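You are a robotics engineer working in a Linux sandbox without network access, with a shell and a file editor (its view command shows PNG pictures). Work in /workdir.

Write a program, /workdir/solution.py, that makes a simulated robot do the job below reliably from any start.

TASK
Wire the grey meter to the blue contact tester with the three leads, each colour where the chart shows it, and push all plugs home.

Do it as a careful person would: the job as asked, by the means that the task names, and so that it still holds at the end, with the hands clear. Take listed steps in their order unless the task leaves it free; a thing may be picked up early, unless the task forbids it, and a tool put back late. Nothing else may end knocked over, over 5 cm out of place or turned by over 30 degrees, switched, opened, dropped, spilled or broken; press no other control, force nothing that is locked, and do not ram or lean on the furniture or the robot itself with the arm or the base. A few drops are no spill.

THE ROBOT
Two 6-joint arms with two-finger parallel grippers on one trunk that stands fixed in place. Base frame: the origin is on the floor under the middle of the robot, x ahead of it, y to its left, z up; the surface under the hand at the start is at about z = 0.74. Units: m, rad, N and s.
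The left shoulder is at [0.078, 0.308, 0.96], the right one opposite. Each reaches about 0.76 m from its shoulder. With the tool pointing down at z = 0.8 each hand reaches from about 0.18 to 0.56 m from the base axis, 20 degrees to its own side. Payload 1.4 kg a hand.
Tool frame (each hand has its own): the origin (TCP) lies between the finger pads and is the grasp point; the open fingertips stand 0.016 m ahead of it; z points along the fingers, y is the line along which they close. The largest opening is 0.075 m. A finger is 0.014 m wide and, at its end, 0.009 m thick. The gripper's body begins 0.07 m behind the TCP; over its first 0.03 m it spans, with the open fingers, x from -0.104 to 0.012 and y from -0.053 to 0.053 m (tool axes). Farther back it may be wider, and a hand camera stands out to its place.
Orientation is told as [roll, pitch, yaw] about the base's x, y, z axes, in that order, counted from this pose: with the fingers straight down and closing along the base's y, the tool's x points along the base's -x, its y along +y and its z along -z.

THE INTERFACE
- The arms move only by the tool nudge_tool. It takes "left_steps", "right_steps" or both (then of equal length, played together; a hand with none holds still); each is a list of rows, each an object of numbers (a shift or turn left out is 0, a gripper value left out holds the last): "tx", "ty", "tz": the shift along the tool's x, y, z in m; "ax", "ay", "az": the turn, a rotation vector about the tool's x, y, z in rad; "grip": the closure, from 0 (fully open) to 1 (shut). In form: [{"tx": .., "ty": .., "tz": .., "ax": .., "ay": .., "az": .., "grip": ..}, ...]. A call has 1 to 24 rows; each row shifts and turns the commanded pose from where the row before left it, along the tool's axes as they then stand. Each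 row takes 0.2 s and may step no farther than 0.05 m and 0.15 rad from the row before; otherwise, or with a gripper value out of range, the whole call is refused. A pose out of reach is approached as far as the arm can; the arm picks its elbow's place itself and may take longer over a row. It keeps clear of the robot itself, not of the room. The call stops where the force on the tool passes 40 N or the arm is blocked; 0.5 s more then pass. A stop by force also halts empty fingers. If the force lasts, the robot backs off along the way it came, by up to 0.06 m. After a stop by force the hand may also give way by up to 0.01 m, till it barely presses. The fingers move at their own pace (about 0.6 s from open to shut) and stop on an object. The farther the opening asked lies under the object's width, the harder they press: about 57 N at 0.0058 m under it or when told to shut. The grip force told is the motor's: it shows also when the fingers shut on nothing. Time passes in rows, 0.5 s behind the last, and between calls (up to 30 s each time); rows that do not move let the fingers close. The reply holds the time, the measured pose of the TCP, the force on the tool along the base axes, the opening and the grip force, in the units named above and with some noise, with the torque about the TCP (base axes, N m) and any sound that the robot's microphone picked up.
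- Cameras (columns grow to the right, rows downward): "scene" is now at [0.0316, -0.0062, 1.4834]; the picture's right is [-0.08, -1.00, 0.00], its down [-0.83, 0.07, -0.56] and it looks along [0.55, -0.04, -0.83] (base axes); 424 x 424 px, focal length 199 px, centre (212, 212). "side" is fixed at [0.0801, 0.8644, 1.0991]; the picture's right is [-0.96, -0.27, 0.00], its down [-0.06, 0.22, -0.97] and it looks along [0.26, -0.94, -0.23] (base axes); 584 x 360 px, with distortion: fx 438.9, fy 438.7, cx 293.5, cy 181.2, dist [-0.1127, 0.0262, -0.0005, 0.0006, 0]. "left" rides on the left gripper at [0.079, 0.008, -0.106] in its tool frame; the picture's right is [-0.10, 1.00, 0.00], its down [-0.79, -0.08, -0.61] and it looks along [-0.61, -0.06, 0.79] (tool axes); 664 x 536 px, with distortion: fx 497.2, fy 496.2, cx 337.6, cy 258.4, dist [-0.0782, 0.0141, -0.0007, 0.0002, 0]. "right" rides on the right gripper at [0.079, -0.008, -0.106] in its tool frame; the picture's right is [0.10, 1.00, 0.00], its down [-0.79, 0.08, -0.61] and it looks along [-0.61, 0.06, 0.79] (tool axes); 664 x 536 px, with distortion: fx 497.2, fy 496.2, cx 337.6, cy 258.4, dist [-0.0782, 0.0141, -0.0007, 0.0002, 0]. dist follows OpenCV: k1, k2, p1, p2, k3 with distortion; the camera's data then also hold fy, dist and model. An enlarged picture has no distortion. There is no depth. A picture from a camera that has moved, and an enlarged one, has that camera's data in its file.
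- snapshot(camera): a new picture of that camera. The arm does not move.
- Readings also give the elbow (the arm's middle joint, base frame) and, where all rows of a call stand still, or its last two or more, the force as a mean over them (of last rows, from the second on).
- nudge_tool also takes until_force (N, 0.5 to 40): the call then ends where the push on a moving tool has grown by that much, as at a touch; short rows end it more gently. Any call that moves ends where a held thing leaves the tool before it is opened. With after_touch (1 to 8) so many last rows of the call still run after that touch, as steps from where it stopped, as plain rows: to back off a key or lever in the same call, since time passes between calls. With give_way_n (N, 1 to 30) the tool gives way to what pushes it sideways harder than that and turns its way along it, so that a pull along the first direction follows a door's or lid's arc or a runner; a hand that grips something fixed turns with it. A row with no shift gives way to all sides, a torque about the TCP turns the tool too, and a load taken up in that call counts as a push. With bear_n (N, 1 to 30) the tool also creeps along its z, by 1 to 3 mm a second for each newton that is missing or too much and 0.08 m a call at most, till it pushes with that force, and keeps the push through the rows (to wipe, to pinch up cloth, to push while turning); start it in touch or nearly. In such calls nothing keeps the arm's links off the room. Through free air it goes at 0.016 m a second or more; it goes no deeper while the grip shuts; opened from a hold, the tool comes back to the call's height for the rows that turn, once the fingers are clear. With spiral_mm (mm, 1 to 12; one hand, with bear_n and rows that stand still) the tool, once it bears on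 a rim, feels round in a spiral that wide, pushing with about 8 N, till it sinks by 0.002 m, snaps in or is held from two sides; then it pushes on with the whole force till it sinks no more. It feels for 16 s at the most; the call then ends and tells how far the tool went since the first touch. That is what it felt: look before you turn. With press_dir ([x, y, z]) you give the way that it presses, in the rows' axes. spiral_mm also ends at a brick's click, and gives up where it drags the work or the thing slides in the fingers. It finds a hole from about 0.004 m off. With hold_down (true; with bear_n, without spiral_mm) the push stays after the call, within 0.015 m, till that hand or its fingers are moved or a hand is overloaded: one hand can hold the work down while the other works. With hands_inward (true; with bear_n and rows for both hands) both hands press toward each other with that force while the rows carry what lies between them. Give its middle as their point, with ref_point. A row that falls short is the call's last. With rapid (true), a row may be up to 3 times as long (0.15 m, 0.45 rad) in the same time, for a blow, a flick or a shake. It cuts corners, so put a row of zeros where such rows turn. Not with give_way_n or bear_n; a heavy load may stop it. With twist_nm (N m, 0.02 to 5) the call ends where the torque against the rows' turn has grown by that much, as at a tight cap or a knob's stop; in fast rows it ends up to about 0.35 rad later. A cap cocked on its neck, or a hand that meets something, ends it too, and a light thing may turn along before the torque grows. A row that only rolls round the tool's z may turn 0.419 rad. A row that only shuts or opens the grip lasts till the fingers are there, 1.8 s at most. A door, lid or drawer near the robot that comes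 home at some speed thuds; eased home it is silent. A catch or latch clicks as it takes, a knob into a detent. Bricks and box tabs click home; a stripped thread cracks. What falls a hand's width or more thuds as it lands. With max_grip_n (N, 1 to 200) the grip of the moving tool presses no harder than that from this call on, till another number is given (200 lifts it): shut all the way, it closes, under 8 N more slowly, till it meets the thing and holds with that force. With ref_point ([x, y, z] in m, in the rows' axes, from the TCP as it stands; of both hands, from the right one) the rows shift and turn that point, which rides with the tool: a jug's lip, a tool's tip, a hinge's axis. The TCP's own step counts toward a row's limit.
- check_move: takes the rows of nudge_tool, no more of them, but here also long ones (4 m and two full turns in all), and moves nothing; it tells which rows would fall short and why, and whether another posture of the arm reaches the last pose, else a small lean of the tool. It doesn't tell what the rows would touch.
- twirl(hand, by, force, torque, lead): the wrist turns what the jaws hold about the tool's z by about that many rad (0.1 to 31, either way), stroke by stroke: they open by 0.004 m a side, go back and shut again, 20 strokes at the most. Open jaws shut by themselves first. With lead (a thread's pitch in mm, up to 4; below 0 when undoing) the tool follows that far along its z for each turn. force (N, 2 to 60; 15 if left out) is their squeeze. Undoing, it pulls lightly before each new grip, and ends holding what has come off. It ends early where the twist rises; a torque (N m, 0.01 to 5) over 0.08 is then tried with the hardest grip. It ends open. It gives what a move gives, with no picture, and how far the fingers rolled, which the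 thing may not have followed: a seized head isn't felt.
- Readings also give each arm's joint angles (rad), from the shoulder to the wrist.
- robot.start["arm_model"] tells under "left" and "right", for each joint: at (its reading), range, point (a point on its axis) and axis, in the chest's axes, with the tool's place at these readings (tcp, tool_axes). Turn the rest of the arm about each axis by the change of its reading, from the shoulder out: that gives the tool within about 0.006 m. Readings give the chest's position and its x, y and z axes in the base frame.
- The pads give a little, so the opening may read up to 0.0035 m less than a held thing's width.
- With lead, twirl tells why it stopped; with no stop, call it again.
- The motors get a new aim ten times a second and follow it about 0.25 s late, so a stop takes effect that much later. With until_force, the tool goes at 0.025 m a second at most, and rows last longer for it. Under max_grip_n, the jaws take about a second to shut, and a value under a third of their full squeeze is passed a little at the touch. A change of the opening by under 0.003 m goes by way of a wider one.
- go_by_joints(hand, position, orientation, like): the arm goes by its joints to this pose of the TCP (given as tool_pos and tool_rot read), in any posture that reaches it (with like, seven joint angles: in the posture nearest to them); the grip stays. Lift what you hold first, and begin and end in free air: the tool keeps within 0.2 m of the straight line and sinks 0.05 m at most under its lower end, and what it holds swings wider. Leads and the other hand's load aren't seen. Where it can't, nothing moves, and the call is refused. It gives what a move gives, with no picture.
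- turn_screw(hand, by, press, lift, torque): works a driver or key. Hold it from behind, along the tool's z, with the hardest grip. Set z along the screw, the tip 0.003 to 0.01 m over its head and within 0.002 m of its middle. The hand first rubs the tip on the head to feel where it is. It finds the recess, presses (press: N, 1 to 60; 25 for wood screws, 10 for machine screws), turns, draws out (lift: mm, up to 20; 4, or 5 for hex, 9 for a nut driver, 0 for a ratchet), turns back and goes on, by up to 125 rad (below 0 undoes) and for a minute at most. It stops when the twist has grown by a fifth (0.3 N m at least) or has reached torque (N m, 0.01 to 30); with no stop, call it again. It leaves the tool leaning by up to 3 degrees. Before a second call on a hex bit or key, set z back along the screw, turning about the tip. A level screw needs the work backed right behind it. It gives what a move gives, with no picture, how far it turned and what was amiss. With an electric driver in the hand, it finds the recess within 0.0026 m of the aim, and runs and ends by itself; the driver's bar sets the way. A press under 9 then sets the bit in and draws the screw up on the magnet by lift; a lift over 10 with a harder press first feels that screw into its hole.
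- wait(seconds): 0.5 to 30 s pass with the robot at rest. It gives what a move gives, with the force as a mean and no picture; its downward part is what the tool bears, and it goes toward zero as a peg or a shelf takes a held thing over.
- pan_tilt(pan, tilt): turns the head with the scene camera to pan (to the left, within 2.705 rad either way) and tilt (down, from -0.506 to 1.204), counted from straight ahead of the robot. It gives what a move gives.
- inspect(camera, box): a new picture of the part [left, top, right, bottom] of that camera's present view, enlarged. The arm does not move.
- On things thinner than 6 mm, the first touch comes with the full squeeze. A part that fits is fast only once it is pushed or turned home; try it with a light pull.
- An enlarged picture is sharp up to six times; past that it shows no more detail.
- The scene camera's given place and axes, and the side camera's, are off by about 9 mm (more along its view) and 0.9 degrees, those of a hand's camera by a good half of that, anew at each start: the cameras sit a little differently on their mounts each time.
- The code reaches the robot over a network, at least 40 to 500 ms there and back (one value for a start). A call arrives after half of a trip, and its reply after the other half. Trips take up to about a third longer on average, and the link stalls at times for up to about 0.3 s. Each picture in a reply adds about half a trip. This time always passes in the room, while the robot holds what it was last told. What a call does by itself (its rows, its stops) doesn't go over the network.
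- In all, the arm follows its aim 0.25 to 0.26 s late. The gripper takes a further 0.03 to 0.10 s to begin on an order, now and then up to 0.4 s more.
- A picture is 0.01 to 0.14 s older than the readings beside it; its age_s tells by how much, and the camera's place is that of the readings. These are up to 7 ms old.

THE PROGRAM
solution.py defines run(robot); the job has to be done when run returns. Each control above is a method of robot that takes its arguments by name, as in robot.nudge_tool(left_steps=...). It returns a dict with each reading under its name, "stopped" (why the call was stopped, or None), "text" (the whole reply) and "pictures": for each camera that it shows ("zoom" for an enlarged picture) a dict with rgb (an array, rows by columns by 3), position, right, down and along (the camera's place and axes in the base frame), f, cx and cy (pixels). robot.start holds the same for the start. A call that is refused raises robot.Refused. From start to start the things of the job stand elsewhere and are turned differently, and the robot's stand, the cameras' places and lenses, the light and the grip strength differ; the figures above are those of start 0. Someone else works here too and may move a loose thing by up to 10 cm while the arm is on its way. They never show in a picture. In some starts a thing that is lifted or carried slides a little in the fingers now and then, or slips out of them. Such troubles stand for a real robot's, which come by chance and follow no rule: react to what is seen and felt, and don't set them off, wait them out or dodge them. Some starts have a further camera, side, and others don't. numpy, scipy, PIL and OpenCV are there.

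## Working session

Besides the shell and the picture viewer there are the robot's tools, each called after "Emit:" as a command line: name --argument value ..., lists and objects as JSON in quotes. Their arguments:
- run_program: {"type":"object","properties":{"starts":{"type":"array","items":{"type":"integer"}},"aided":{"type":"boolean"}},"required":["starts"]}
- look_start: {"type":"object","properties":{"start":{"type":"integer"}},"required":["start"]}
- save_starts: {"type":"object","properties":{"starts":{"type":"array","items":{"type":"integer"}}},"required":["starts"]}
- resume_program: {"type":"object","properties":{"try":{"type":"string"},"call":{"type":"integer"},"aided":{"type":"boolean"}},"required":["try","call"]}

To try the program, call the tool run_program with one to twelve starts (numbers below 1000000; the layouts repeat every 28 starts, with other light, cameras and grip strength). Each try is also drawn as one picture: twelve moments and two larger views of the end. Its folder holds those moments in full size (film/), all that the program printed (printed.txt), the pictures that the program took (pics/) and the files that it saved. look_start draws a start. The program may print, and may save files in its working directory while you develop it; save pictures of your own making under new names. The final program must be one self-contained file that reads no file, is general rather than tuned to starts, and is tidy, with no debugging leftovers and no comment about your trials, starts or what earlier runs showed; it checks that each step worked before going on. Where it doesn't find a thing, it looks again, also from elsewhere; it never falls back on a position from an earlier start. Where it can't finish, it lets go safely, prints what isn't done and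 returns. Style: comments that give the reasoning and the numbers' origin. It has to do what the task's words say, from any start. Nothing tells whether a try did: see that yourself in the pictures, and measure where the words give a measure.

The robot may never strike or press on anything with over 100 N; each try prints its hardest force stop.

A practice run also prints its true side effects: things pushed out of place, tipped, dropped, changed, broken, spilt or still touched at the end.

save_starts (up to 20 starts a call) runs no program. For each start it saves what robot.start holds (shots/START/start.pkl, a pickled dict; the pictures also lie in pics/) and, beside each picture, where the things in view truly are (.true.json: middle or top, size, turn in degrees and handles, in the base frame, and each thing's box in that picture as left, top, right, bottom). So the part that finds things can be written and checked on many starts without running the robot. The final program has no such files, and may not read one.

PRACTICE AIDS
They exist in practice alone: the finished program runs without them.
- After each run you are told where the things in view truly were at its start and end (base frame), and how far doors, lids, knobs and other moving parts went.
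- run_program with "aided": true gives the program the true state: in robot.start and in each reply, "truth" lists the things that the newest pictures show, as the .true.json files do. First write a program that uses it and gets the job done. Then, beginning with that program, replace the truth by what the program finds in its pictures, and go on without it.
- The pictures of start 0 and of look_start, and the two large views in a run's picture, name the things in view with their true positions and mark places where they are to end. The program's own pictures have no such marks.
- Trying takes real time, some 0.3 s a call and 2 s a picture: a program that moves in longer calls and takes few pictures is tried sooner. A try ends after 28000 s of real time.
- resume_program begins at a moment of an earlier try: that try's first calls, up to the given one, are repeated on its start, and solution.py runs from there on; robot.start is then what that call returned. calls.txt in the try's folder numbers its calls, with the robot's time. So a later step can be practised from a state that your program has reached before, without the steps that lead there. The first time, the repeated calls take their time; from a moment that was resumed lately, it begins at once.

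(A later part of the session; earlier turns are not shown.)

```bash
cd /workdir; cat src/50_arm.py src/55_room.py
```

```text
# ---------------------------------------------------------------- the arms

WIDEST = 75 * MM
# The corner of a fingertip on the camera's side, in the tool frame, and how far its highest point in
# a picture lies outside the pad. With a leaning tool this corner is the hand's lowest point.
TIP, TIP_OUTSIDE = np.array([6.5, 0, 14.5]) * MM, 1.8 * MM
# N m per rad, from the joints' give under a known push. The wrist is soft: 10 N turn it by 9 degrees.
STIFFNESS = np.array([350, 250, 350, 13, 13.5, 12])


SNAG = 9                              # N: twice what a free lead and the joints' friction show, half of what moves a box


class Trouble(Exception):
    """A step did not work."""


class Caught(Trouble):
    """A lead is caught on the hand or on what it holds."""


class Slipped(Trouble):
    """The robot says that the held thing has left the fingers."""


class Chain:
    """An arm's joints, from robot.start["arm_model"]: one upright axis, three parallel ones that work in
    an upright plane, and two that meet in the wrist's centre in that plane."""

    JOINTS = [0, 1, 3, 4, 5, 6]       # the third of the seven readings belongs to no joint

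    def __init__(self, start, side):
        model = start["arm_model"][side]
        chest = pose(np.array(start["chest axes"]).T, start["chest position"])
        self.at, self.limits, points, axes = (np.array(model[key])[self.JOINTS]
                                              for key in ("at", "range", "point", "axis"))
        self.points, self.axes = apply(chest, points), unit(axes @ chest[:3, :3].T)
        self.tool = chest @ pose(Rotation.from_matrix(np.array(model["tool_axes"]).T).as_matrix(),
                                 model["tcp"])
        wrist = self.points[5] + self.axes[5] * (self.axes[5] @ (self.points[4] - self.points[5]))
        self.wrist = apply(inverse(self.tool), wrist)
        self.lengths = np.linalg.norm(np.diff([*self.points[1:4], wrist], axis=0), axis=1)
        # The two arms are mirror images: some of their axes point the other way.
        across = np.cross(UP, wrist - self.points[0])
        usual = [UP, across, across, across, np.cross(across, wrist - self.points[3]), self.tool[:3, 2]]
        self.signs, self.zero = np.sign((self.axes * usual).sum(1)), 0.0
        self.zero = self.at - self.solve([self.tool])[0][0]

    def forward(self, angles):
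        """The tool's pose, and a point and the direction of each axis."""
        frame, points, axes = np.eye(4), [], []
        for point, axis, angle in zip(self.points, self.axes, angles - self.at):
            points.append(apply(frame, point))
            axes.append(frame[:3, :3] @ axis)
            rotation = turn(axis * angle)
            frame = frame @ pose(rotation, point - rotation @ point)
        return frame @ self.tool, np.array(points), np.array(axes)

    def solve(self, tools):
        """For each pose: the joint angles, the least room (rad) to a joint's end, which is below 0 out of
        reach, and points along the arm from the elbow to the wrist."""
        def dot(a, b):
            return (a * b).sum(-1)
        tools, (upper, fore, last) = np.asarray(tools), self.lengths
        wrist = tools[:, :3, :3] @ self.wrist + tools[:, :3, 3]
        out = unit((wrist - self.points[0]) * [1, 1, 0])
        side = np.cross(UP, out)
        lateral = dot(tools[:, :3, 2], side)
        down = unit(tools[:, :3, 2] - lateral[:, None] * side)
        ahead, offset = np.cross(down, side), self.points[1] - self.points[0]
        shoulder, knuckle = self.points[0] + out * np.hypot(*offset[:2]) + UP * offset[2], wrist - last * down
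        span = np.linalg.norm(knuckle - shoulder, axis=1)
        bend = np.arccos(np.clip((span ** 2 - upper ** 2 - fore ** 2) / (2 * upper * fore), -1, 1))
        rise = np.arctan2((knuckle - shoulder)[:, 2], dot(knuckle - shoulder, out)) \
            + np.arctan2(fore * np.sin(bend), upper + fore * np.cos(bend))
        angles = self.zero + self.signs * np.c_[
            np.arctan2(out[:, 1], out[:, 0]), -rise, bend, rise - bend - np.arctan2(dot(down, out), -down[:, 2]),
            -np.arcsin(np.clip(lateral, -1, 1)),
            np.arctan2(dot(ahead, tools[:, :3, 1]), -dot(ahead, tools[:, :3, 0]))]
        angles = (angles + np.pi) % (2 * np.pi) - np.pi
        room = np.minimum(angles - self.limits[:, 0], self.limits[:, 1] - angles).min(1)
        elbow = shoulder + upper * (out * np.cos(rise)[:, None] + UP * np.sin(rise)[:, None])
        links = np.stack([*np.linspace(elbow, knuckle, 5), wrist], 1)
        # Near full stretch the elbow's angle says little: count 2 mm of spare length as 0.01 rad.
        return angles, np.minimum(room, (upper + fore - span) / 0.2), links


class Hand:
    """One arm. Poses that go in and out are true ones, as far as pictures have corrected the motors'
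    readings (tilt, offset) and the camera's place on the gripper (mount)."""

    def __init__(self, robot, side):
        self.robot, self.side = robot, side
        self.chain = Chain(robot.start, side)
        self.tilt, self.offset, self.levelled = np.eye(3), np.zeros(3), False
        self.snapped = False          # whether a plug was heard to snap home since this was last cleared
        self.note(robot.start)
        self.aim = self.read
        self.mount = inverse(self.read) @ View(robot.start["pictures"][side]).frame
        self.mounts, self.mount_known = [], False
        self.shut = False
        self.held = None              # the pose of a held plug in the tool frame
        self.taken = None             # the same, as it was when the fingers shut

    def note(self, reply):
        rotation = Rotation.from_euler("xyz", reply[self.side + "_tool_rot"]).as_matrix()
        self.read = pose(rotation @ leaning(0), reply[self.side + "_tool_pos"])
        self.opening = reply[self.side + "_opening"]
        self.force = np.array(reply[self.side + "_ft_force"])
        self.snapped |= "snap" in str(reply.get("heard"))

    @property
    def pose(self):
        return pose(self.tilt @ self.read[:3, :3], self.read[:3, 3] - self.offset)

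    def as_read(self, true):
        read = np.array(true)
        read[..., :3, :3] = self.tilt.T @ read[..., :3, :3]
        read[..., :3, 3] += self.offset
        return read

    def level_on(self, seen, face):
        """Correct the readings by a box's face, which this hand has seen at one frame and which is at the other."""
        fix, tool = face[:3, :3] @ seen[:3, :3].T, self.pose[:3, 3]
        self.offset = self.offset + tool + fix @ (seen[:3, 3] - tool) - face[:3, 3]
        self.tilt, self.levelled = fix @ self.tilt, True

    def send(self, rows, limit=None):
        guard = {} if limit is None else {"until_force": limit}
        for first in range(0, len(rows), 24):
            try:
                reply = self.robot.nudge_tool(**{self.side + "_steps": rows[first:first + 24]}, **guard)
            except self.robot.Refused as refusal:
                self.aim = self.read
                raise Trouble(f"the {self.side} arm refused a move ({refusal})") from refusal
            self.note(reply)
            if reply["stopped"] or "out of reach" in reply["text"]:
                self.aim = self.read  # the robot now aims at where the tool stands
                trace("STOP", reply["stopped"], self.force)
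                if "as was asked" in str(reply["stopped"]):
                    raise Caught(f"something holds the {self.side} hand")
                if "left the tool" in str(reply["stopped"]):
                    raise Slipped(f"the {self.side} hand has lost its hold")
                raise Trouble(f"the {self.side} arm was stopped ({reply['stopped'] or 'out of reach'})")

    def steer(self, aims, step, limit=None):
        """Lead the aim through these aims in straight legs, by rows of at most this step; with a limit (N),
        slowly and only until the push has grown by that much."""
        rows, start = [], self.aim
        for aim in aims:
            swing, way = turn_of(start[:3, :3].T @ aim[:3, :3]), aim[:3, 3] - start[:3, 3]
            count = int(max(np.linalg.norm(way) / step, np.linalg.norm(swing) / min(8 * step, 0.14))) + 1
            for i in range(count):
                along = (start[:3, :3] @ turn(swing * i / count)).T @ way
                rows.append(dict(zip(("tx", "ty", "tz", "ax", "ay", "az"),
                                     map(float, np.r_[along, swing] / count))))
            start = aim
        self.send(rows, limit)
        self.aim = start

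    def move(self, *poses, step=15 * MM, limit=None):
        aims, stops = self.as_read(poses), []
        while True:
            try:
                self.steer(aims, step, limit)
                break
            except Caught:
                # The joints' friction may pass the limit too, but not twice at the same place.
                if len(stops) > 2 or any(distance(stop, self.read) < 15 * MM for stop in stops):
                    raise
                stops.append(self.read)
                aims = aims[np.argmin([distance(aim, self.read) for aim in aims]):]
        # In free air the tool rests up to 10 mm off its aim. If more, either something holds the hand
        # or the robot has held the aim back.
        for last in (False, True):
            RES.append(eul(inverse(self.aim) @ self.read))
            if distance(self.aim, self.read) < (20 if last else 12) * MM:
                return
            trace("OFF", eul(inverse(self.aim) @ self.read), self.force)
            if np.linalg.norm(self.force) > 6:
                self.steer([self.read], step)
                raise Caught(f"something holds the {self.side} hand")
            self.aim = self.read
            if last:
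                raise Trouble(f"the {self.side} arm did not get where it was sent")
            self.steer(self.as_read(poses[-1:]), step, limit)

    def nudge(self, way):
        """Shift the aim along the base axes, keeping whatever lead it has on the tool."""
        self.steer([shift(*way) @ self.aim], 5 * MM)

    def settle(self, target, within, limit=None):
        """Joint friction leaves the tool some millimetres off its aim: work that off, unless it touches."""
        self.steer([shift(*(self.aim - self.read)[:3, 3]) @ self.as_read(target)], 10 * MM, limit)
        for _ in range(6):
            miss = target[:3, 3] - self.pose[:3, 3]
            if np.linalg.norm(miss) < within or np.linalg.norm(self.force) > 9:
                break
            self.nudge(0.7 * np.clip(miss, -4 * MM, 4 * MM))

    def lower(self, target, spare=0.5 * MM):
        """Feel for the table, which should lie this far under the hand at the target, and may lie 20 mm lower.
        Then rise by the spare; from something higher, such as a lead, just clear of it or to the target.
        Returns how much higher than expected the hand touched."""
        touch = shift(z=-spare) @ target
        self.settle(shift(z=15 * MM) @ touch, 2 * MM)
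        with contextlib.suppress(Caught):
            self.settle(shift(z=3.5 * MM) @ touch, 0.7 * MM, SNAG)
        free = min(self.force[2], 2)
        for _ in range(40):
            miss = touch[:3, 3] - self.pose[:3, 3]
            if miss[2] > 20 * MM or self.force[2] > free + 5:
                break
            self.nudge([*0.5 * miss[:2], -MM])
        high = self.pose[2, 3] - touch[2, 3]
        self.nudge(0.5 * MM * UP)
        if spare - max(high, 0) > MM:
            self.settle(shift(z=min(high, 0)) @ target, 0.7 * MM)
        return high

    def press(self, target, point, force, lead):
        """Aim so that the tool stands at the target while this point of it pushes with this force: each
        joint is sent ahead by as much as it gives under its share of the load."""
        aim = self.as_read(target)
        angles = self.chain.solve([aim])[0][0]
        tool, points, axes = self.chain.forward(angles)
        ahead = self.chain.forward(angles + np.cross(axes, point - points) @ force / STIFFNESS)[0]
        self.steer([shift(*lead) @ ahead @ inverse(tool) @ aim], 4 * MM)

    def grip(self, opening):
        self.shut = opening < 2 * CABLE
        if self.shut or abs(opening - self.opening) > 3 * MM:         # a smaller change goes by a wider opening
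            with contextlib.suppress(Trouble):                        # the opening tells what came of it
                self.send([{"grip": float(1 - opening / WIDEST)}])

    def look(self, at=None):
        """A picture of the hand's camera; enlarged to the points at, if these are given."""
        if at is None:
            reply = self.robot.snapshot(camera=self.side)
        else:
            box = View(self.robot.start["pictures"][self.side], self.pose @ self.mount).box_round(at)
            reply = self.robot.inspect(camera=self.side, box=box)
        picture = reply["pictures"][self.side if at is None else "zoom"]
        if self.side + "_tool_pos" in reply:
            self.note(reply)
        return View(picture, self.pose @ self.mount)

    def find_mount(self, view):
        """The camera sits up to a centimetre off its given place: the fingertips in its picture tell. A lead
        behind a tip may seem to lengthen it, so the place is known only once two pictures agree."""
        tips = self.tips_seen(view)
        trace("mount", self.side, None if tips is None else (TIP - tips) * 1000)
        if tips is not None:
            self.mount = shift(*(TIP - tips)) @ self.mount
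            self.mount_known = any(distance(self.mount, other) < 1.5 * MM for other in self.mounts)
            self.mounts.append(self.mount)

    def tips_seen(self, view):
        """Where the picture puts the middle between the fingertips, in the tool frame; None if they do
        not stand out. The fingers are dark wedges that point to the top of the picture."""
        light = view.rgb.max(2)
        smooth = np.log(cv2.blur(light, (3, 3)) + 5)
        y, x = np.mgrid[-14:15, -14:15]
        wedge, clear = (y > 2) & (np.abs(x) < 2 + y / 6), (np.hypot(x, y) > 5) & (y < np.abs(x) - 9)
        score = cv2.erode(smooth, clear.astype(np.uint8), borderType=cv2.BORDER_REPLICATE) \
            - cv2.dilate(smooth, wedge.astype(np.uint8), borderType=cv2.BORDER_REPLICATE)
        half, tips = self.opening / 2 + TIP_OUTSIDE, []
        for u, v in view.pixels(apply(self.pose, TIP + [[0, -half, 0], [0, half, 0]])).astype(int):
            found = peaks(score[v - 55:v + 56, u - 55:u + 56], 0.25, 1, 1)     # 55 px are 15 mm
            if not found:
                return None
            u, v = u + found[0][1] - 55, v + found[0][0] - 55
            fine = cv2.resize(light[v - 10:v + 11, u - 8:u + 9], None, fx=4, fy=4,
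                              interpolation=cv2.INTER_CUBIC)
            rows, columns = np.nonzero(fine < (np.median(fine[:16]) + np.percentile(fine, 5)) / 2)
            if len(rows) == 0:
                return None
            top = [columns[rows < rows.min() + 5].mean() + 0.5, rows.min()]
            tips.append(np.array(top) / 4 - 0.5 + [u - 8, v - 10])
        rays = view.rays(tips) @ self.pose[:3, :3]
        rays /= np.linalg.norm(rays[:, [0, 2]], axis=1, keepdims=True)
        left, right = self.mount[:3, 3] + rays * 2 * half / (rays[1, 1] - rays[0, 1])
        return (left + right) / 2 if np.abs(right - left)[[0, 2]].max() < 1.5 * MM else None


# ---------------------------------------------------------------- the room

def skin(*spans):
    """Points about 12 mm apart on a cuboid whose spans are given in mm."""
    lines = [np.linspace(low, high, int((high - low) / 12) + 2) for low, high in spans]
    points = np.array(list(itertools.product(*lines)))
    return points[np.any((points == points.min(0)) | (points == points.max(0)), axis=1)] * MM


# The hand in the tool frame, from the robot's description, from pictures and from where it touches. A
# finger widens in steps toward its root; its y counts from its pad.
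FINGER_STEPS = [((-7, 7), (0, 9), (8.3, 14.5)), ((-34.5, 7), (0, 15), (-12.8, 8.3)),
                ((-57.4, 9), (0, 24), (-35, -12.8)), ((-94, 12), (0, 28), (-70, -35))]
LEDGE = np.array([[x, 0, -12.8] for x in range(-55, -35, 2)]) * MM      # passes close over the tester's edge
FINGER = np.vstack([skin(*spans) for spans in FINGER_STEPS] + [LEDGE])
PALM = np.vstack([skin((-104, 12), (-53, 53), (-100, -70)), skin((-77, -11), (-33, 33), (-200, -100)),
                  skin((-11, 70), (-15, 15), (-135, -105)), skin((70, 102), (-25, 25), (-131, -99))])
ARM_RADII = np.array([60, 50, 45, 45, 45, 45]) * MM       # elbow, along the forearm, wrist
PLUG = cuboid((REAR - TAIL, PIN), (-FLAT, FLAT), (-FLAT, FLAT))


def hand_points(opening):
    finger = FINGER + [0, opening / 2, 0]
    return np.vstack([finger, finger * [1, -1, 1], PALM])


def arm_screens(hand):
    """The corners of the parts of an arm that may hide the table: the upper arm and each step of the fingers."""
    elbow, ball = hand.chain.solve([hand.read])[2][0, 0], cuboid(*[(-50 * MM, 50 * MM)] * 3)
    fingers = [(cuboid(*spans) * MM + [0, hand.opening / 2, 0]) * [1, side, 1]
               for spans in FINGER_STEPS for side in (1, -1)]
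    return [np.vstack([ball + hand.chain.points[0] + 0.08 * UP, ball + elbow]), *apply(hand.pose, fingers)]


def outside(points, frame, spans):
    """How far points lie outside a cuboid (at least); below 0 inside it."""
    local, (low, high) = apply(inverse(frame), points), np.transpose(spans)
    x, y, z = np.moveaxis(np.maximum(low - local, local - high), -1, 0)
    return np.maximum(np.maximum(x, y), z)


class Room:
    """What stands where, as far as it is known, and how the arms can move in it."""

    def __init__(self, hands):
        foot = ((-0.05, 0.05), (-0.05, 0.05), (0.85, 1.0))    # what each arm stands on
        self.stand = [(np.eye(4), PLATE)] + [(shift(*hand.chain.points[0][:2]), foot) for hand in hands]
        self.boxes, self.faces = {}, {}
        self.middle = None            # on the table between the boxes' fronts, x toward the chart
        self.wall = None
        self.front = None             # the table's front edge, along the middle's x
        self.seated = set()           # the jobs that are done
        self.rolls = {}               # for each job: by how much its plug goes in rolled about its pin

    def socket(self, job):
        return self.boxes[job.box] @ pose(turn([self.rolls.get(job, 0), 0, 0]), [0, SOCKET_Y[job.socket], 0])

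    def on_table(self, points):
        """The table is 0.79 m wide, and ends just behind the boxes."""
        depth, width = apply(inverse(self.middle), points)[..., 0], apply(inverse(self.wall), points)[..., 1]
        return (depth > self.front + 8 * MM) & (depth < 0.16) & (width > 3 * MM) & (width < 0.79)

    def screens(self, hands):
        """The corners of things that hide the table behind them."""
        return [corners for hand in hands for corners in arm_screens(hand)] \
            + [box_corners(name, frame, 3 * MM) for name, frame in self.boxes.items()] \
            + [apply(self.socket(job), PLUG * 1.4) for job in self.seated] \
            + [apply(frame, cuboid(*(np.array(spans) + [-10 * MM, 10 * MM]))) for frame, spans in self.stand]

    def obstacles(self):
        """(frame, spans) of everything that the arms have to keep off, except the table."""
        wide, high = (-2, 2), (-1, 2)
        found = self.stand + [(self.wall, (wide, (-1, 0), high)), (self.middle, ((0.18, 1), wide, high))]
        found += [(frame, box_spans(name)) for name, frame in self.boxes.items()]
        found += [(self.socket(job), ((REAR - TAIL, 0), (-FLAT, FLAT), (-FLAT, FLAT))) for job in self.seated]
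        return found

    def gaps(self, points):
        return np.min([outside(points, *obstacle) for obstacle in self.obstacles()], axis=0)

    def in_sight(self, eye, point):
        return self.gaps(np.linspace(point, eye, 60)[:-6]).min() > 5 * MM

    def margins(self, hand, poses, opening, held=None):
        """For each pose: the room in the joints (rad), the gap (m) between arm and obstacles, and the
        arm's height over the table."""
        def placed(frames):
            return points @ frames[:, :3, :3].transpose(0, 2, 1) + frames[:, None, :3, 3]
        poses, points = np.asarray(poses), hand_points(opening)
        if held is not None:
            points = np.vstack([points, apply(held, PLUG)])
        _, room, links = hand.chain.solve(hand.as_read(poses))
        # The robot keeps off its plate by its own readings, so the hand must be clear as read too.
        gap = np.min([self.gaps(placed(poses)).min(1), (self.gaps(links) - ARM_RADII).min(1),
                      outside(placed(hand.as_read(poses)), np.eye(4), PLATE).min(1) + 2 * MM], axis=0)
        return room, gap, placed(poses)[..., 2].min(1) - TABLE

    def strain(self, hand, poses, opening, least=5 * MM):
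        """0 where the arm can take all these poses with ease, up to 2 where it just can, else infinite."""
        if hand.chain.solve(hand.as_read(poses))[1].min() < 0.03:
            return np.inf
        room, gap, _ = (margin.min() for margin in self.margins(hand, poses, opening))
        return np.inf if gap < least else max(1 - room / 0.2, 0) + max(1 - gap / (25 * MM), 0)

    def easiest(self, hand, stations, least):
        """The stations that the hand can take, the easiest first; among equals the earlier."""
        strains = [self.strain(hand, [station], hand.opening, least) + 0.02 * i for i, station in enumerate(stations)]
        return [stations[i] for i in np.argsort(strains) if strains[i] < np.inf]

    def lookouts(self, hand, point, heading):
        """Poses in which the hand's camera shows this point of the table in the middle of the half of its
        picture that the fingers leave free. That is 66 degrees down when the fingers hang straight."""
        stations = []
        for swing, height, lean in itertools.product(np.array([0, 25, -25, 50, -50, 90, -90, 140, -140]) * DEG,
                                                     (0.075, 0.135), np.array([20, 0, 35]) * DEG):
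            eye = leaning(lean) @ hand.mount[:3, 3]
            back = (height + eye[2]) / np.tan(66 * DEG - lean) + eye[0]
            station = level(point, heading + swing) @ pose(leaning(lean), [-back, 0, height])
            if self.in_sight((station @ hand.mount)[:3, 3], point):
                stations.append(station)
        return self.easiest(hand, stations, 12 * MM)

    def way(self, hand, goal):
        """Legs of poses from the hand to the goal: straight up, across by the joints and straight down,
        at the lowest height that keeps 30 mm off everything, or as far off as the two ends are."""
        def over(end):                # drawn in by 50 mm where the arm would be at full stretch
            top = shift(z=max(height - end[2, 3], 0)) @ end
            stretched = height > end[2, 3] and hand.chain.solve(hand.as_read([top]))[1][0] < 0.01
            return shift(*stretched * 50 * MM * unit((hand.chain.points[0] - top[:3, 3]) * [1, 1, 0])) @ top
        best = (-np.inf, None)
        for height in TABLE + np.array([0, 0.07, 0.11, 0.15, 0.2, 0.26, 0.33]):
            tops = [over(hand.pose), over(goal)]
            angles = hand.chain.solve(hand.as_read(tops))[0]
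            count = int(max(distance(*tops) / 0.03, np.ptp(angles, axis=0).max() / 0.1)) + 2
            across = np.array([hand.chain.forward(step)[0] for step in np.linspace(*angles, count)])
            across[:, :3, :3], across[:, :3, 3] = hand.tilt @ across[:, :3, :3], across[:, :3, 3] - hand.offset
            poses = [*np.linspace(hand.pose, tops[0], 6), *across, *np.linspace(tops[1], goal, 6)]
            room, gap, heights = self.margins(hand, poses, hand.opening, hand.held)
            spare = min(gap.min() - min(gap[0], gap[-1], 30 * MM), heights[6:-6].min() - 30 * MM)
            if room.min() > min(room[0], 0) - 0.001 and spare > best[0]:
                best = spare, [[tops[0]], across[1:], [goal]], gap.min() - min(gap[0], gap[-1], 3 * MM)
                if spare > -MM:
                    break
        if best[1] is None or best[2] < -MM:
            raise Trouble(f"no free way for the {hand.side} arm")
        return best[1]

    def travel(self, hand, goal):
        """Each leg is a call of its own, because the arm cuts corners within a call."""
        for leg, step in zip(self.way(hand, goal), (25 * MM, 45 * MM, 20 * MM)):
            if len(leg) > 1 or distance(leg[0], hand.pose) > 8 * MM:
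                hand.move(*leg, step=step, limit=None if hand.held is None else SNAG)
```

```bash
cd /workdir; sed -n 1,400p src/60_job.py
```

```text
# ---------------------------------------------------------------- grasps

Job = collections.namedtuple("Job", "colour box socket")
Loose = collections.namedtuple("Loose", "score colour frame ground")      # what looks like a plug, and where seen
# kind: "plug" if the plug can go into its socket as it is taken, "carry" if it must be laid somewhere else
# first, "drag" if only its lead can be taken, "push" if it stands in its socket. thing: the frame of the plug or
# of that piece of lead. grasp: the tool in that frame once the fingers are shut. skew: by how much the hand comes
# down turned from that.
Plan = collections.namedtuple("Plan", "cost kind hand thing grasp skew opening")
NO_PLAN = Plan(np.inf, *[None] * 6)

OPENING = 22 * MM                     # 4 mm to spare on each side of a plug, and clear of the next socket
ENTERED = 3 * MM - PIN                # with the body's front nearer the face than this, the pin is in its hole
GRIP_DEPTH = FLAT - 1.5 * MM          # fingertips that touch the table show 1.5 mm over it
HOLDING = (10.5 * MM, 13.8 * MM)      # a plug held by its flats reads 12 mm


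def tip_height(tool):
    return apply(tool, [TIP, TIP * [-1, 1, 1]])[:, 2].min()


def grasp_at(lean, back, depth=GRIP_DEPTH):
    """The tool in a plug's frame, so far behind the body's front, with its tips this deep under the axis."""
    return pose(leaning(lean), [-back, 0, -depth - tip_height(pose(leaning(lean)))])


def overhang(grasp, box):
    """How far the fingers stand out ahead of the plug's body, under the height of this box's top."""
    points = apply(grasp, FINGER)
    return points[points[:, 2] < BOX_TOP[box] + 1.6 * MM, 0].max()


def plugging_grasps(box, clear=2.7 * MM, bite=7.5 * MM):
    """(drawback, grasp) for plugging in, with the fingers this clear of the face when the plug is home, as far
    as the pads' bite on its body allows. The fingers are wide, so the hand has to lean; by more than 45 degrees,
    the camera would lie on the table. Where the plate is in the camera's way, a hand at 16 to 18 degrees passes
    over both the plate and the low tester, but sets the pin in only part of the way."""
    for drawback, lean in [(0, 45)] if box == "meter" else [(0, 40), (0.15, 45), (0.3, 35), (1.5, 17), (2, 16)]:
        grasp = grasp_at(lean * DEG, 0)
        pads = apply(grasp, TIP * [-1, 1, 1])[0]
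        yield drawback, shift(-min(overhang(grasp, box) + clear, BODY - bite + pads)) @ grasp


def carrying_grasps(back, depth):
    """Grasps from either end that only serve to move a plug, with the pads this far behind its front."""
    for lean, way in itertools.product(np.array([15, 0, 30, 45, -8]) * DEG, (0, np.pi)):
        yield level([-back, 0, 0], way) @ grasp_at(lean, TIP[2] * np.sin(lean), depth)


def skewed(grasp, skew):
    """The grasp turned about the place where the pads meet the plug. Shutting turns the plug to them."""
    pads = apply(grasp, [0, 0, 10 * MM]) * [1, 1, 0]
    return level(pads, skew) @ shift(*-pads) @ grasp


def under_fingers(grasp):
    """Which places along a plug lie where the fingers come down; leaning fingers take more room."""
    return np.abs(ALONG - apply(grasp, TIP * [0, 0, 1])[0]) < (10 + 14 * abs(grasp[0, 2])) * MM


def way_out(over, grasp):
    """How far to slide a gripped plug along itself so that a lead that lies over it slips off its pin, or ends
    80 mm behind its front. Lifted at once, the plug would take that lead along."""
    places, pads = ALONG[over > 0.5], apply(grasp, TIP * [0, 0, 1])[0]
    if not len(places):
        return 0.0
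    nearest = places[np.abs(places - pads).argmin()]
    return nearest + 80 * MM if nearest < pads else nearest - PIN - 12 * MM


AHEAD = pose(leaning(0))              # turns a tool's frame so that its x points ahead


def cost_of(option):
    return option[0]


def above(frame, *heights):
    return [shift(z=height * MM) @ frame for height in heights]


def around(plug, margin):
    return apply(plug, cuboid((REAR - TAIL - margin, margin), (-FLAT - margin, FLAT + margin), (-FLAT, FLAT)))


# ---------------------------------------------------------------- the job

class Wiring:
    ROUNDS = 36                       # six plugs, and plenty to spare for moving them and trying again

    def __init__(self, robot):
        self.robot = robot
        hands = [Hand(robot, side) for side in ("left", "right")]
        self.room = Room(hands)
        # The head starts facing the work. An arm that stands behind it neither reaches the work nor hides it,
        # and may have a wall close by: it stays where it is.
        self.hands = [hand for hand in hands
                      if abs(bearing_of(hand.chain.points[0]) - robot.start["head pan, tilt"][0]) < 100 * DEG]
        self.jobs = []
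        self.begun = []                   # the jobs whose plug stands in its socket but has not snapped home
        self.head_error = np.zeros(3)     # where the head sees the boxes, less where the hands do
        self.shifted = set()              # the boxes that the head has found moved, until a hand has seen them
        self.ground = None                # the table as the head saw it last
        self.loose = []                   # what looks like a plug on the table
        self.searched = []                # points of the table at which a hand has looked in vain
        self.setbacks = []                # (frame, kind, cost): what has not worked at a plug that lay there
        self.taken_at = None              # where the hand stood when it shut on the plug that it holds

    def open_jobs(self):
        return [job for job in self.jobs if job not in self.room.seated and job not in self.begun]

    # ------------------------------------------------------------ getting to know the room

    def park(self, but=None, style=0):
        """Raise the hands out of the head's view, with their cameras turned inward. They swing inward only,
        since a wall may stand close beside the robot. The other styles hide other parts of the view."""
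        swing, radius, height, lean, roll = ((15, 0.25, 1.45, 95, 90), (0, 0.31, 1.38, 75, 90), (10, 0.31, 1.3, 75, 45))[style]
        for hand in self.hands:
            inward = -np.sign(hand.chain.points[0][1])
            goal = level([*hand.chain.points[0][:2], height], inward * swing * DEG) \
                @ pose(leaning(lean * DEG) @ turn([0, 0, inward * roll * DEG]), [radius, 0, 0])
            if hand is but or np.abs(hand.pose - goal).max() < 0.1:
                continue
            if self.room.wall is None:
                ends = hand.chain.solve([hand.read, goal])[0]
                hand.move(*[hand.chain.forward(angles)[0] for angles in np.linspace(*ends, 13)[1:]], step=45 * MM)
            else:
                self.room.travel(hand, goal)

    def find_boxes(self):
        """The boxes, the wall and the chart, as the head sees them. True once all are known."""
        room = self.room
        whole = View(self.robot.snapshot(camera="scene")["pictures"]["scene"])
        # Both the tester and the chart's panel are blue; thrown onto the table the tester is the nearer.
        patches = [whole.on_plane(patch[0], UP * SOCKET_Z, UP) for patch in blue_patches(whole.rgb)]
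        if not patches:
            return False
        near = min(patches, key=np.linalg.norm)
        view = enlarged(self.robot, apply(level(near, bearing_of(near)),
                                          cuboid((-0.25, 0.1), (-0.3, 0.4), (-0.045, 0))))
        room.boxes = boxes_in(view, near)
        if len(room.boxes) < 2:
            return False
        meter, tester = room.boxes["meter"], room.boxes["tester"]
        middle = level([*(meter + tester)[:2, 3] / 2, TABLE], heading_of(meter + tester))
        patch, _ = view.flatten(grid(middle, 0, np.arange(-0.14, -0.03, 0.005), 1, np.arange(-0.2, 0.2, 0.005)))
        wall = wall_in(view, middle, np.median(patch, axis=(0, 1)))
        room.wall = middle @ shift(y=-0.7) if wall is None else wall
        room.middle = level(middle[:3, 3], heading_of(room.wall))
        room.front = front_in(view, room.middle)
        if not self.jobs:
            frame = room.middle @ shift(0.2)                  # the chart hangs just behind the boxes
            chart = chart_in(enlarged(self.robot, apply(frame, cuboid((0, 0), (-0.35, 0.35), (0.15, 0.45)))), frame)
            self.jobs = [Job(colour, box, socket) for colour, sockets in (chart or {}).items()
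                         for box, socket in zip(("meter", "tester"), sockets)]
        return bool(self.jobs)

    def study_face(self, hand, name):
        """Look at a bare face from close by. This levels the hand and keeps the face's pattern. Returns where
        the hand's readings put the face, less where the head does; None if the hand does not get there."""
        room, box = self.room, self.room.boxes[name]
        stations = room.easiest(hand, [
            box @ level([0, side, 0], swing * DEG) @ pose(leaning(lean * DEG), [-back, 0, height])
            for lean, back, height in ((35, 0.11, 0.11), (25, 0.11, 0.14), (15, 0.06, 0.11))
            for swing in (0, 15, -15, 30, -30) for side in (0, 0.04, -0.04)], 20 * MM)
        if not stations:
            return None
        for station in stations[:3]:
            room.travel(hand, station)
            if not hand.mount_known:
                hand.find_mount(hand.look())
            view = hand.look(apply(box, cuboid((0, 0), (-0.14, 0.14), (-0.06, 0.05))))
            for _, frame, pixels in socket_rows(view, box[:3, 3], 0.17):
                frame = fit_rings(view, frame, pixels) if face_name(view, frame) == name else None
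                if frame is not None:
                    room.faces.setdefault(name, Face(view, frame))
                    hand.level_on(frame, box)
                    return hand.offset * [1, 1, 0]
        raise Trouble(f"the {hand.side} hand does not see the {name}'s sockets")

    def get_ready(self):
        """Find the boxes, read the chart, and level each hand on the box on its side. Where only one arm
        reaches the boxes, it studies both."""
        room = self.room
        for hand in self.hands:
            hand.find_mount(View(self.robot.start["pictures"][hand.side]))
        pan, tilt = self.robot.start["head pan, tilt"]
        for style, aside in ((0, 0), (1, 0.15), (2, -0.15), (0, 0.6), (0, -0.6), (1, 0)):
            try:
                self.park(style=style)
                if aside or room.boxes:
                    self.robot.pan_tilt(pan=pan + aside, tilt=tilt)
                for hand in self.hands:
                    if not hand.mount_known:
                        hand.find_mount(hand.look())
                if not self.find_boxes():
                    continue
                errors = []
                for name, hands in (("meter", self.hands), ("tester", self.hands[::-1])):
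                    for hand in hands:
                        error = self.study_face(hand, name)
                        if error is not None:
                            errors.append(error)
                            self.park()
                            break
                # The head's error is much the same for both boxes, unless one was moved meanwhile.
                if len(errors) == 2 and np.linalg.norm(errors[0] - errors[1]) < 35 * MM:
                    self.head_error = -np.mean(errors, axis=0)
                    fix = shift(*-self.head_error)
                    room.wall, room.middle = fix @ room.wall, fix @ room.middle
                    room.boxes = {name: fix @ frame for name, frame in room.boxes.items()}
                    for hand in self.able():
                        hand.offset = hand.offset + self.head_error
                    return True
            except Trouble as trouble:
                print(f"Looking again: {trouble}.")
        return False

    def survey(self):
        """Check that the boxes are still in place, see which sockets hold their plugs, and find the loose ones."""
        room = self.room
        self.park()
        view = enlarged(self.robot, apply(room.middle, cuboid((-0.28, 0.14), (-0.47, 0.47), (0, 0))))
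        view.frame = shift(*-self.head_error) @ view.frame
        faces = {name: room.faces[name].search(view, frame) for name, frame in room.boxes.items()}
        for name, seen in faces.items():
            if seen is not None:
                place = view.on_plane(view.pixels(seen[:3, 3]), UP * SOCKET_Z, UP)
                if np.linalg.norm(place - room.boxes[name][:3, 3]) > 15 * MM:
                    trace("MOVED", name, eul(room.boxes[name]), eul(level(place, heading_of(seen))))
                    room.boxes[name] = level(place, heading_of(seen))
                    self.shifted.add(name)
        self.ground = Ground(view, apply(room.middle, [-0.05, 0, FLAT]), 0.5, room, self.hands)
        self.begun = []
        for job in [job for job in self.jobs if faces[job.box] is not None]:
            # A plug in its socket shows with 0.85 or more, an empty socket with 0.2 at most.
            share = plug_shows(view, faces[job.box] @ shift(y=SOCKET_Y[job.socket]), job.colour, self.ground.table)
            trace("seated", tuple(job), share)
            if job in room.seated and share < 0.3:
                print(f"The {job.colour} plug is no longer in the {job.box}.")
                room.seated.remove(job)
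            elif job not in room.seated and share > 0.7:
                self.begun.append(job)
        for job in self.open_jobs():
            self.choose_roll(job)
        self.loose = []
        self.note_plugs(self.ground)
        trace("loose", [(colour, round(score, 2), *eul(f)[[0, 1, 5]].round().tolist()) for score, colour, f, _ in self.loose])

    def note_plugs(self, ground):
        """Add what a picture shows of the colours that are still wanted, except where a hand saw nothing."""
        for colour in sorted({job.colour for job in self.open_jobs()}):
            for score, plug in ground.plugs(colour):
                if score > 0.6 and self.setback(plug, "absent", 10 * MM) < 2 and not any(
                        other.colour == colour and distance(plug, other.frame) < 35 * MM for other in self.loose):
                    self.loose.append(Loose(float(score), colour, plug, ground))

    def missing(self):
        """The colours of which fewer plugs are plain to see than are still wanted."""
        return list(collections.Counter(job.colour for job in self.open_jobs())
                    - collections.Counter(plug.colour for plug in self.loose if plug.score > 0.68))

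    def setback(self, plug, kind, within=30 * MM):
        return sum(cost for frame, other, cost in self.setbacks if other == kind and distance(plug, frame) < within)

    # ------------------------------------------------------------ planning

    def able(self):
        return [hand for hand in self.hands if hand.levelled]

    def plugging_poses(self, job, grasp):
        socket, deepest = self.room.socket(job), max(overhang(grasp, job.box) + 2.7 * MM, 0)
        return [socket @ shift(-back, 0, up) @ grasp for back, up in ((deepest, 0), (30 * MM, 0), (35 * MM, 40 * MM))]

    def plugging_strain(self, hand, job, grasp):
        return self.room.strain(hand, self.plugging_poses(job, grasp), OPENING, 1.5 * MM)

    def choose_roll(self, job):
        """The pin is round, so the hand may roll away from a box that stands close beside the socket. It should
        have 8 mm to spare on either side."""
        best = (np.inf, 0.0)
        for roll in np.array([0, 12, -12, 24, -24]) * DEG:
            self.room.rolls[job] = roll
            for hand, (drawback, grasp) in itertools.product(self.able(), plugging_grasps(job.box)):
                cost = drawback + abs(roll) / (12 * DEG)
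                if cost + 0.8 < best[0]:                              # the face alone makes a strain of 0.8
                    poses = [shift(*side * self.room.boxes[job.box][:3, 1]) @ frame
                             for frame in self.plugging_poses(job, grasp) for side in (-8 * MM, 8 * MM)]
                    lack = max(-self.room.margins(hand, poses, OPENING)[1].min(), 0)
                    best = min(best, (cost + self.plugging_strain(hand, job, grasp) + min(lack / (2 * MM), 4), roll))
        self.room.rolls[job] = best[1]

    def picking(self, kind, hand, thing, grasp, cost):
        """The best plan to take a lying thing into this grasp. Up to a skew of 40 degrees the fingers turn a
        plug to its flats; with more they may hold it by its corners, which still does to carry it."""
        best = NO_PLAN
        for degrees in sorted(range(-40, 41, 10) if kind == "plug" else range(-60, 61, 10), key=abs):
            least, skew = cost + abs(degrees) / 12, degrees * DEG
            if least < best.cost:
                opening = OPENING + 16 * MM * abs(np.tan(skew))       # a skewed plug takes more room
                strain = self.room.strain(hand, above(thing @ skewed(grasp, skew), 0, 25, 50), opening)
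                best = min(best, Plan(least + strain, kind, hand, thing, grasp, skew, opening), key=cost_of)
        return best

    def dragging(self, colour, piece, ground, hands, cost):
        """The best plan to take this piece of lead. A lead that crosses there covers a seventh of the patch."""
        cost += 25 * ground.litter(piece, (-15, 15), (-11, 11), colour) \
            + sum(12 * ground.litter(piece, (-15, 15), sides) for sides in ((11, 22), (-22, -11)))
        return min((self.picking("drag", hand, piece, grasp, cost)
                    for hand in hands for grasp in carrying_grasps(0, CABLE - 0.3 * MM)), key=cost_of)

    def plan(self, job, plug, ground, hands, kinds):
        """The best way to get at a plug for this job; None if there is none. The fixed costs (5.5 and 8) stand
        for the further steps and risks of carrying and dragging. Other leads must not come between the fingers:
        one that lies over the plug (for 4 mm of its length or more) is left before or behind them, and over
        one that runs beside it (for more than 12 mm) they shut 4.5 mm higher. Such grasps only do for carrying."""
        best, (over, beside) = NO_PLAN, ground.leads_at(plug, job.colour)
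        for hand, (drawback, grasp) in itertools.product(hands if "plug" in kinds else [], plugging_grasps(job.box)):
            zone = under_fingers(grasp)
            cost = drawback + self.setback(plug, "plug") + 2 * over[zone].sum() + max(beside[zone].sum() - 12, 0) / 2
            if cost < best.cost:
                cost += self.plugging_strain(hand, job, grasp)
                best = min(best, self.picking("plug", hand, plug, grasp, cost), key=cost_of)
        depth = GRIP_DEPTH - 4.5 * MM * (beside[(ALONG > REAR - TAIL) & (ALONG < 5 * MM)].sum() > 4)
        for back, drawback in ((BODY / 2, 0), (3 * MM, 0.7), (BODY - 3 * MM, 0.7)) if "carry" in kinds else ():
            for hand, grasp in itertools.product(hands, carrying_grasps(back, depth)):
                # A hand that faces away from the boxes can lay the plug down in few places.
                away = (plug @ grasp @ AHEAD)[:3, 0] @ self.room.middle[:3, 0] < 0
                cost = 5.5 + drawback + 1.5 * away + self.setback(plug, "carry") + over[under_fingers(grasp)].sum()
                if cost < best.cost:
                    best = min(best, self.picking("carry", hand, plug, grasp, cost), key=cost_of)
        for i, piece in enumerate(ground.lead(job.colour, plug) if "drag" in kinds else []):
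            cost = 8 + self.setback(plug, "drag") + 0.1 * i
            if i >= 2 and cost < best.cost:
                best = min(best, self.dragging(job.colour, piece, ground, hands, cost), key=cost_of)
        return best if best.cost < np.inf else None

    def pushing(self, job, hands):
        """The best plan to push home a plug that stands in its socket: from so far back that the fingers stay
        5 mm clear of the face, by its tail if need be."""
        socket = self.room.socket(job)
        return min((Plan(drawback + self.plugging_strain(hand, job, grasp), "push", hand, socket, grasp, 0.0, OPENING)
                    for hand in hands for drawback, grasp in plugging_grasps(job.box, 5 * MM, -TAIL)), key=cost_of)

    def choose(self, plugs, kinds=("plug", "carry", "drag")):
        """(job, plug, plan) to go on with: a plug that is plain to see, easy to take and clear of other
        leads, and of these one near the middle, where the leads of seated plugs will come to hang. Each
        end of a lead goes to the nearer box, so that no lead is looped."""
        options = []
        for score, colour, plug, ground in plugs:
            job = min((job for job in self.open_jobs() if job.colour == colour),
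                      key=lambda job: distance(plug, self.room.boxes[job.box]))
            if min(self.plugging_strain(hand, job, grasp)
                   for hand in self.able() for _, grasp in plugging_grasps(job.box)) == np.inf:
                continue
            plan = self.plan(job, plug, ground, self.able(), kinds)
            if plan is not None:
                aside = abs((inverse(self.room.middle) @ plug)[1, 3])
                options.append((8 * max(0.75 - score, 0) + 0.1 * plan.cost + 4 * aside
                                + 2 * self.setback(plug, "absent", 10 * MM), job, plug, plan))
        return min(options, key=cost_of)[1:] if options else None

    def best_place(self, job, places):
        """Of these (cost, plug's frame, poses that the hand must take for it, hand), the last pose for the
        place from which the plug is best taken up again, or else comes nearest to its socket. None if the hand
        reaches none."""
        best = (np.inf, None)
        for cost, spot, poses, hand in sorted(places, key=cost_of):
            if cost < best[0] and self.room.gaps(apply(spot, PLUG)).min() > 20 * MM:
                cost += self.room.strain(hand, poses, OPENING)
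                if cost < best[0]:
                    plan = self.plan(job, spot, self.ground, self.able(), ("plug",))
                    cost += 12 + 20 * distance(spot, self.room.socket(job)) if plan is None else plan.cost
                    cost += 3 * (not self.room.in_sight(self.ground.eye, apply(spot, [REAR, 0, 0])))
                    best = min(best, (cost, poses[-1]), key=cost_of)
        return best[1]

    # ------------------------------------------------------------ picking and laying down

    def look_down(self, hand, point, heading):
        stations = self.room.lookouts(hand, point, heading)
        if not stations:
            raise Trouble(f"the {hand.side} hand cannot look there")
        self.room.travel(hand, stations[0])

    def see_plug(self, hand, colour, plug, reach, swing):
        """The pose of the lying plug that the hand's camera shows near this one, and the ground round it."""
        view = hand.look(around(plug, reach))
        ground = Ground(view, apply(plug, [-BODY / 2, 0, 0]), reach + 70 * MM, self.room, [hand])
        seen = lying_plug(view, ground, colour, plug, reach, swing)
        if seen is None:
            raise Trouble(f"the hand's camera does not show the {colour} plug")
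        return seen, ground

    def search(self, everywhere):
        """Look with the hands for the plugs that the head misses: where the plate or a box hides the table from
        it, or else everywhere. Returns what to go on with, if anything."""
        room, wanted = self.room, self.missing()
        points = grid(shift(z=FLAT) @ room.middle, 0, np.arange(-0.24, 0.13, 0.04), 1, np.arange(-0.5, 0.5, 0.04))
        points = points[room.on_table(points) & (room.gaps(points + 0.07 * UP) > 8 * MM)]
```

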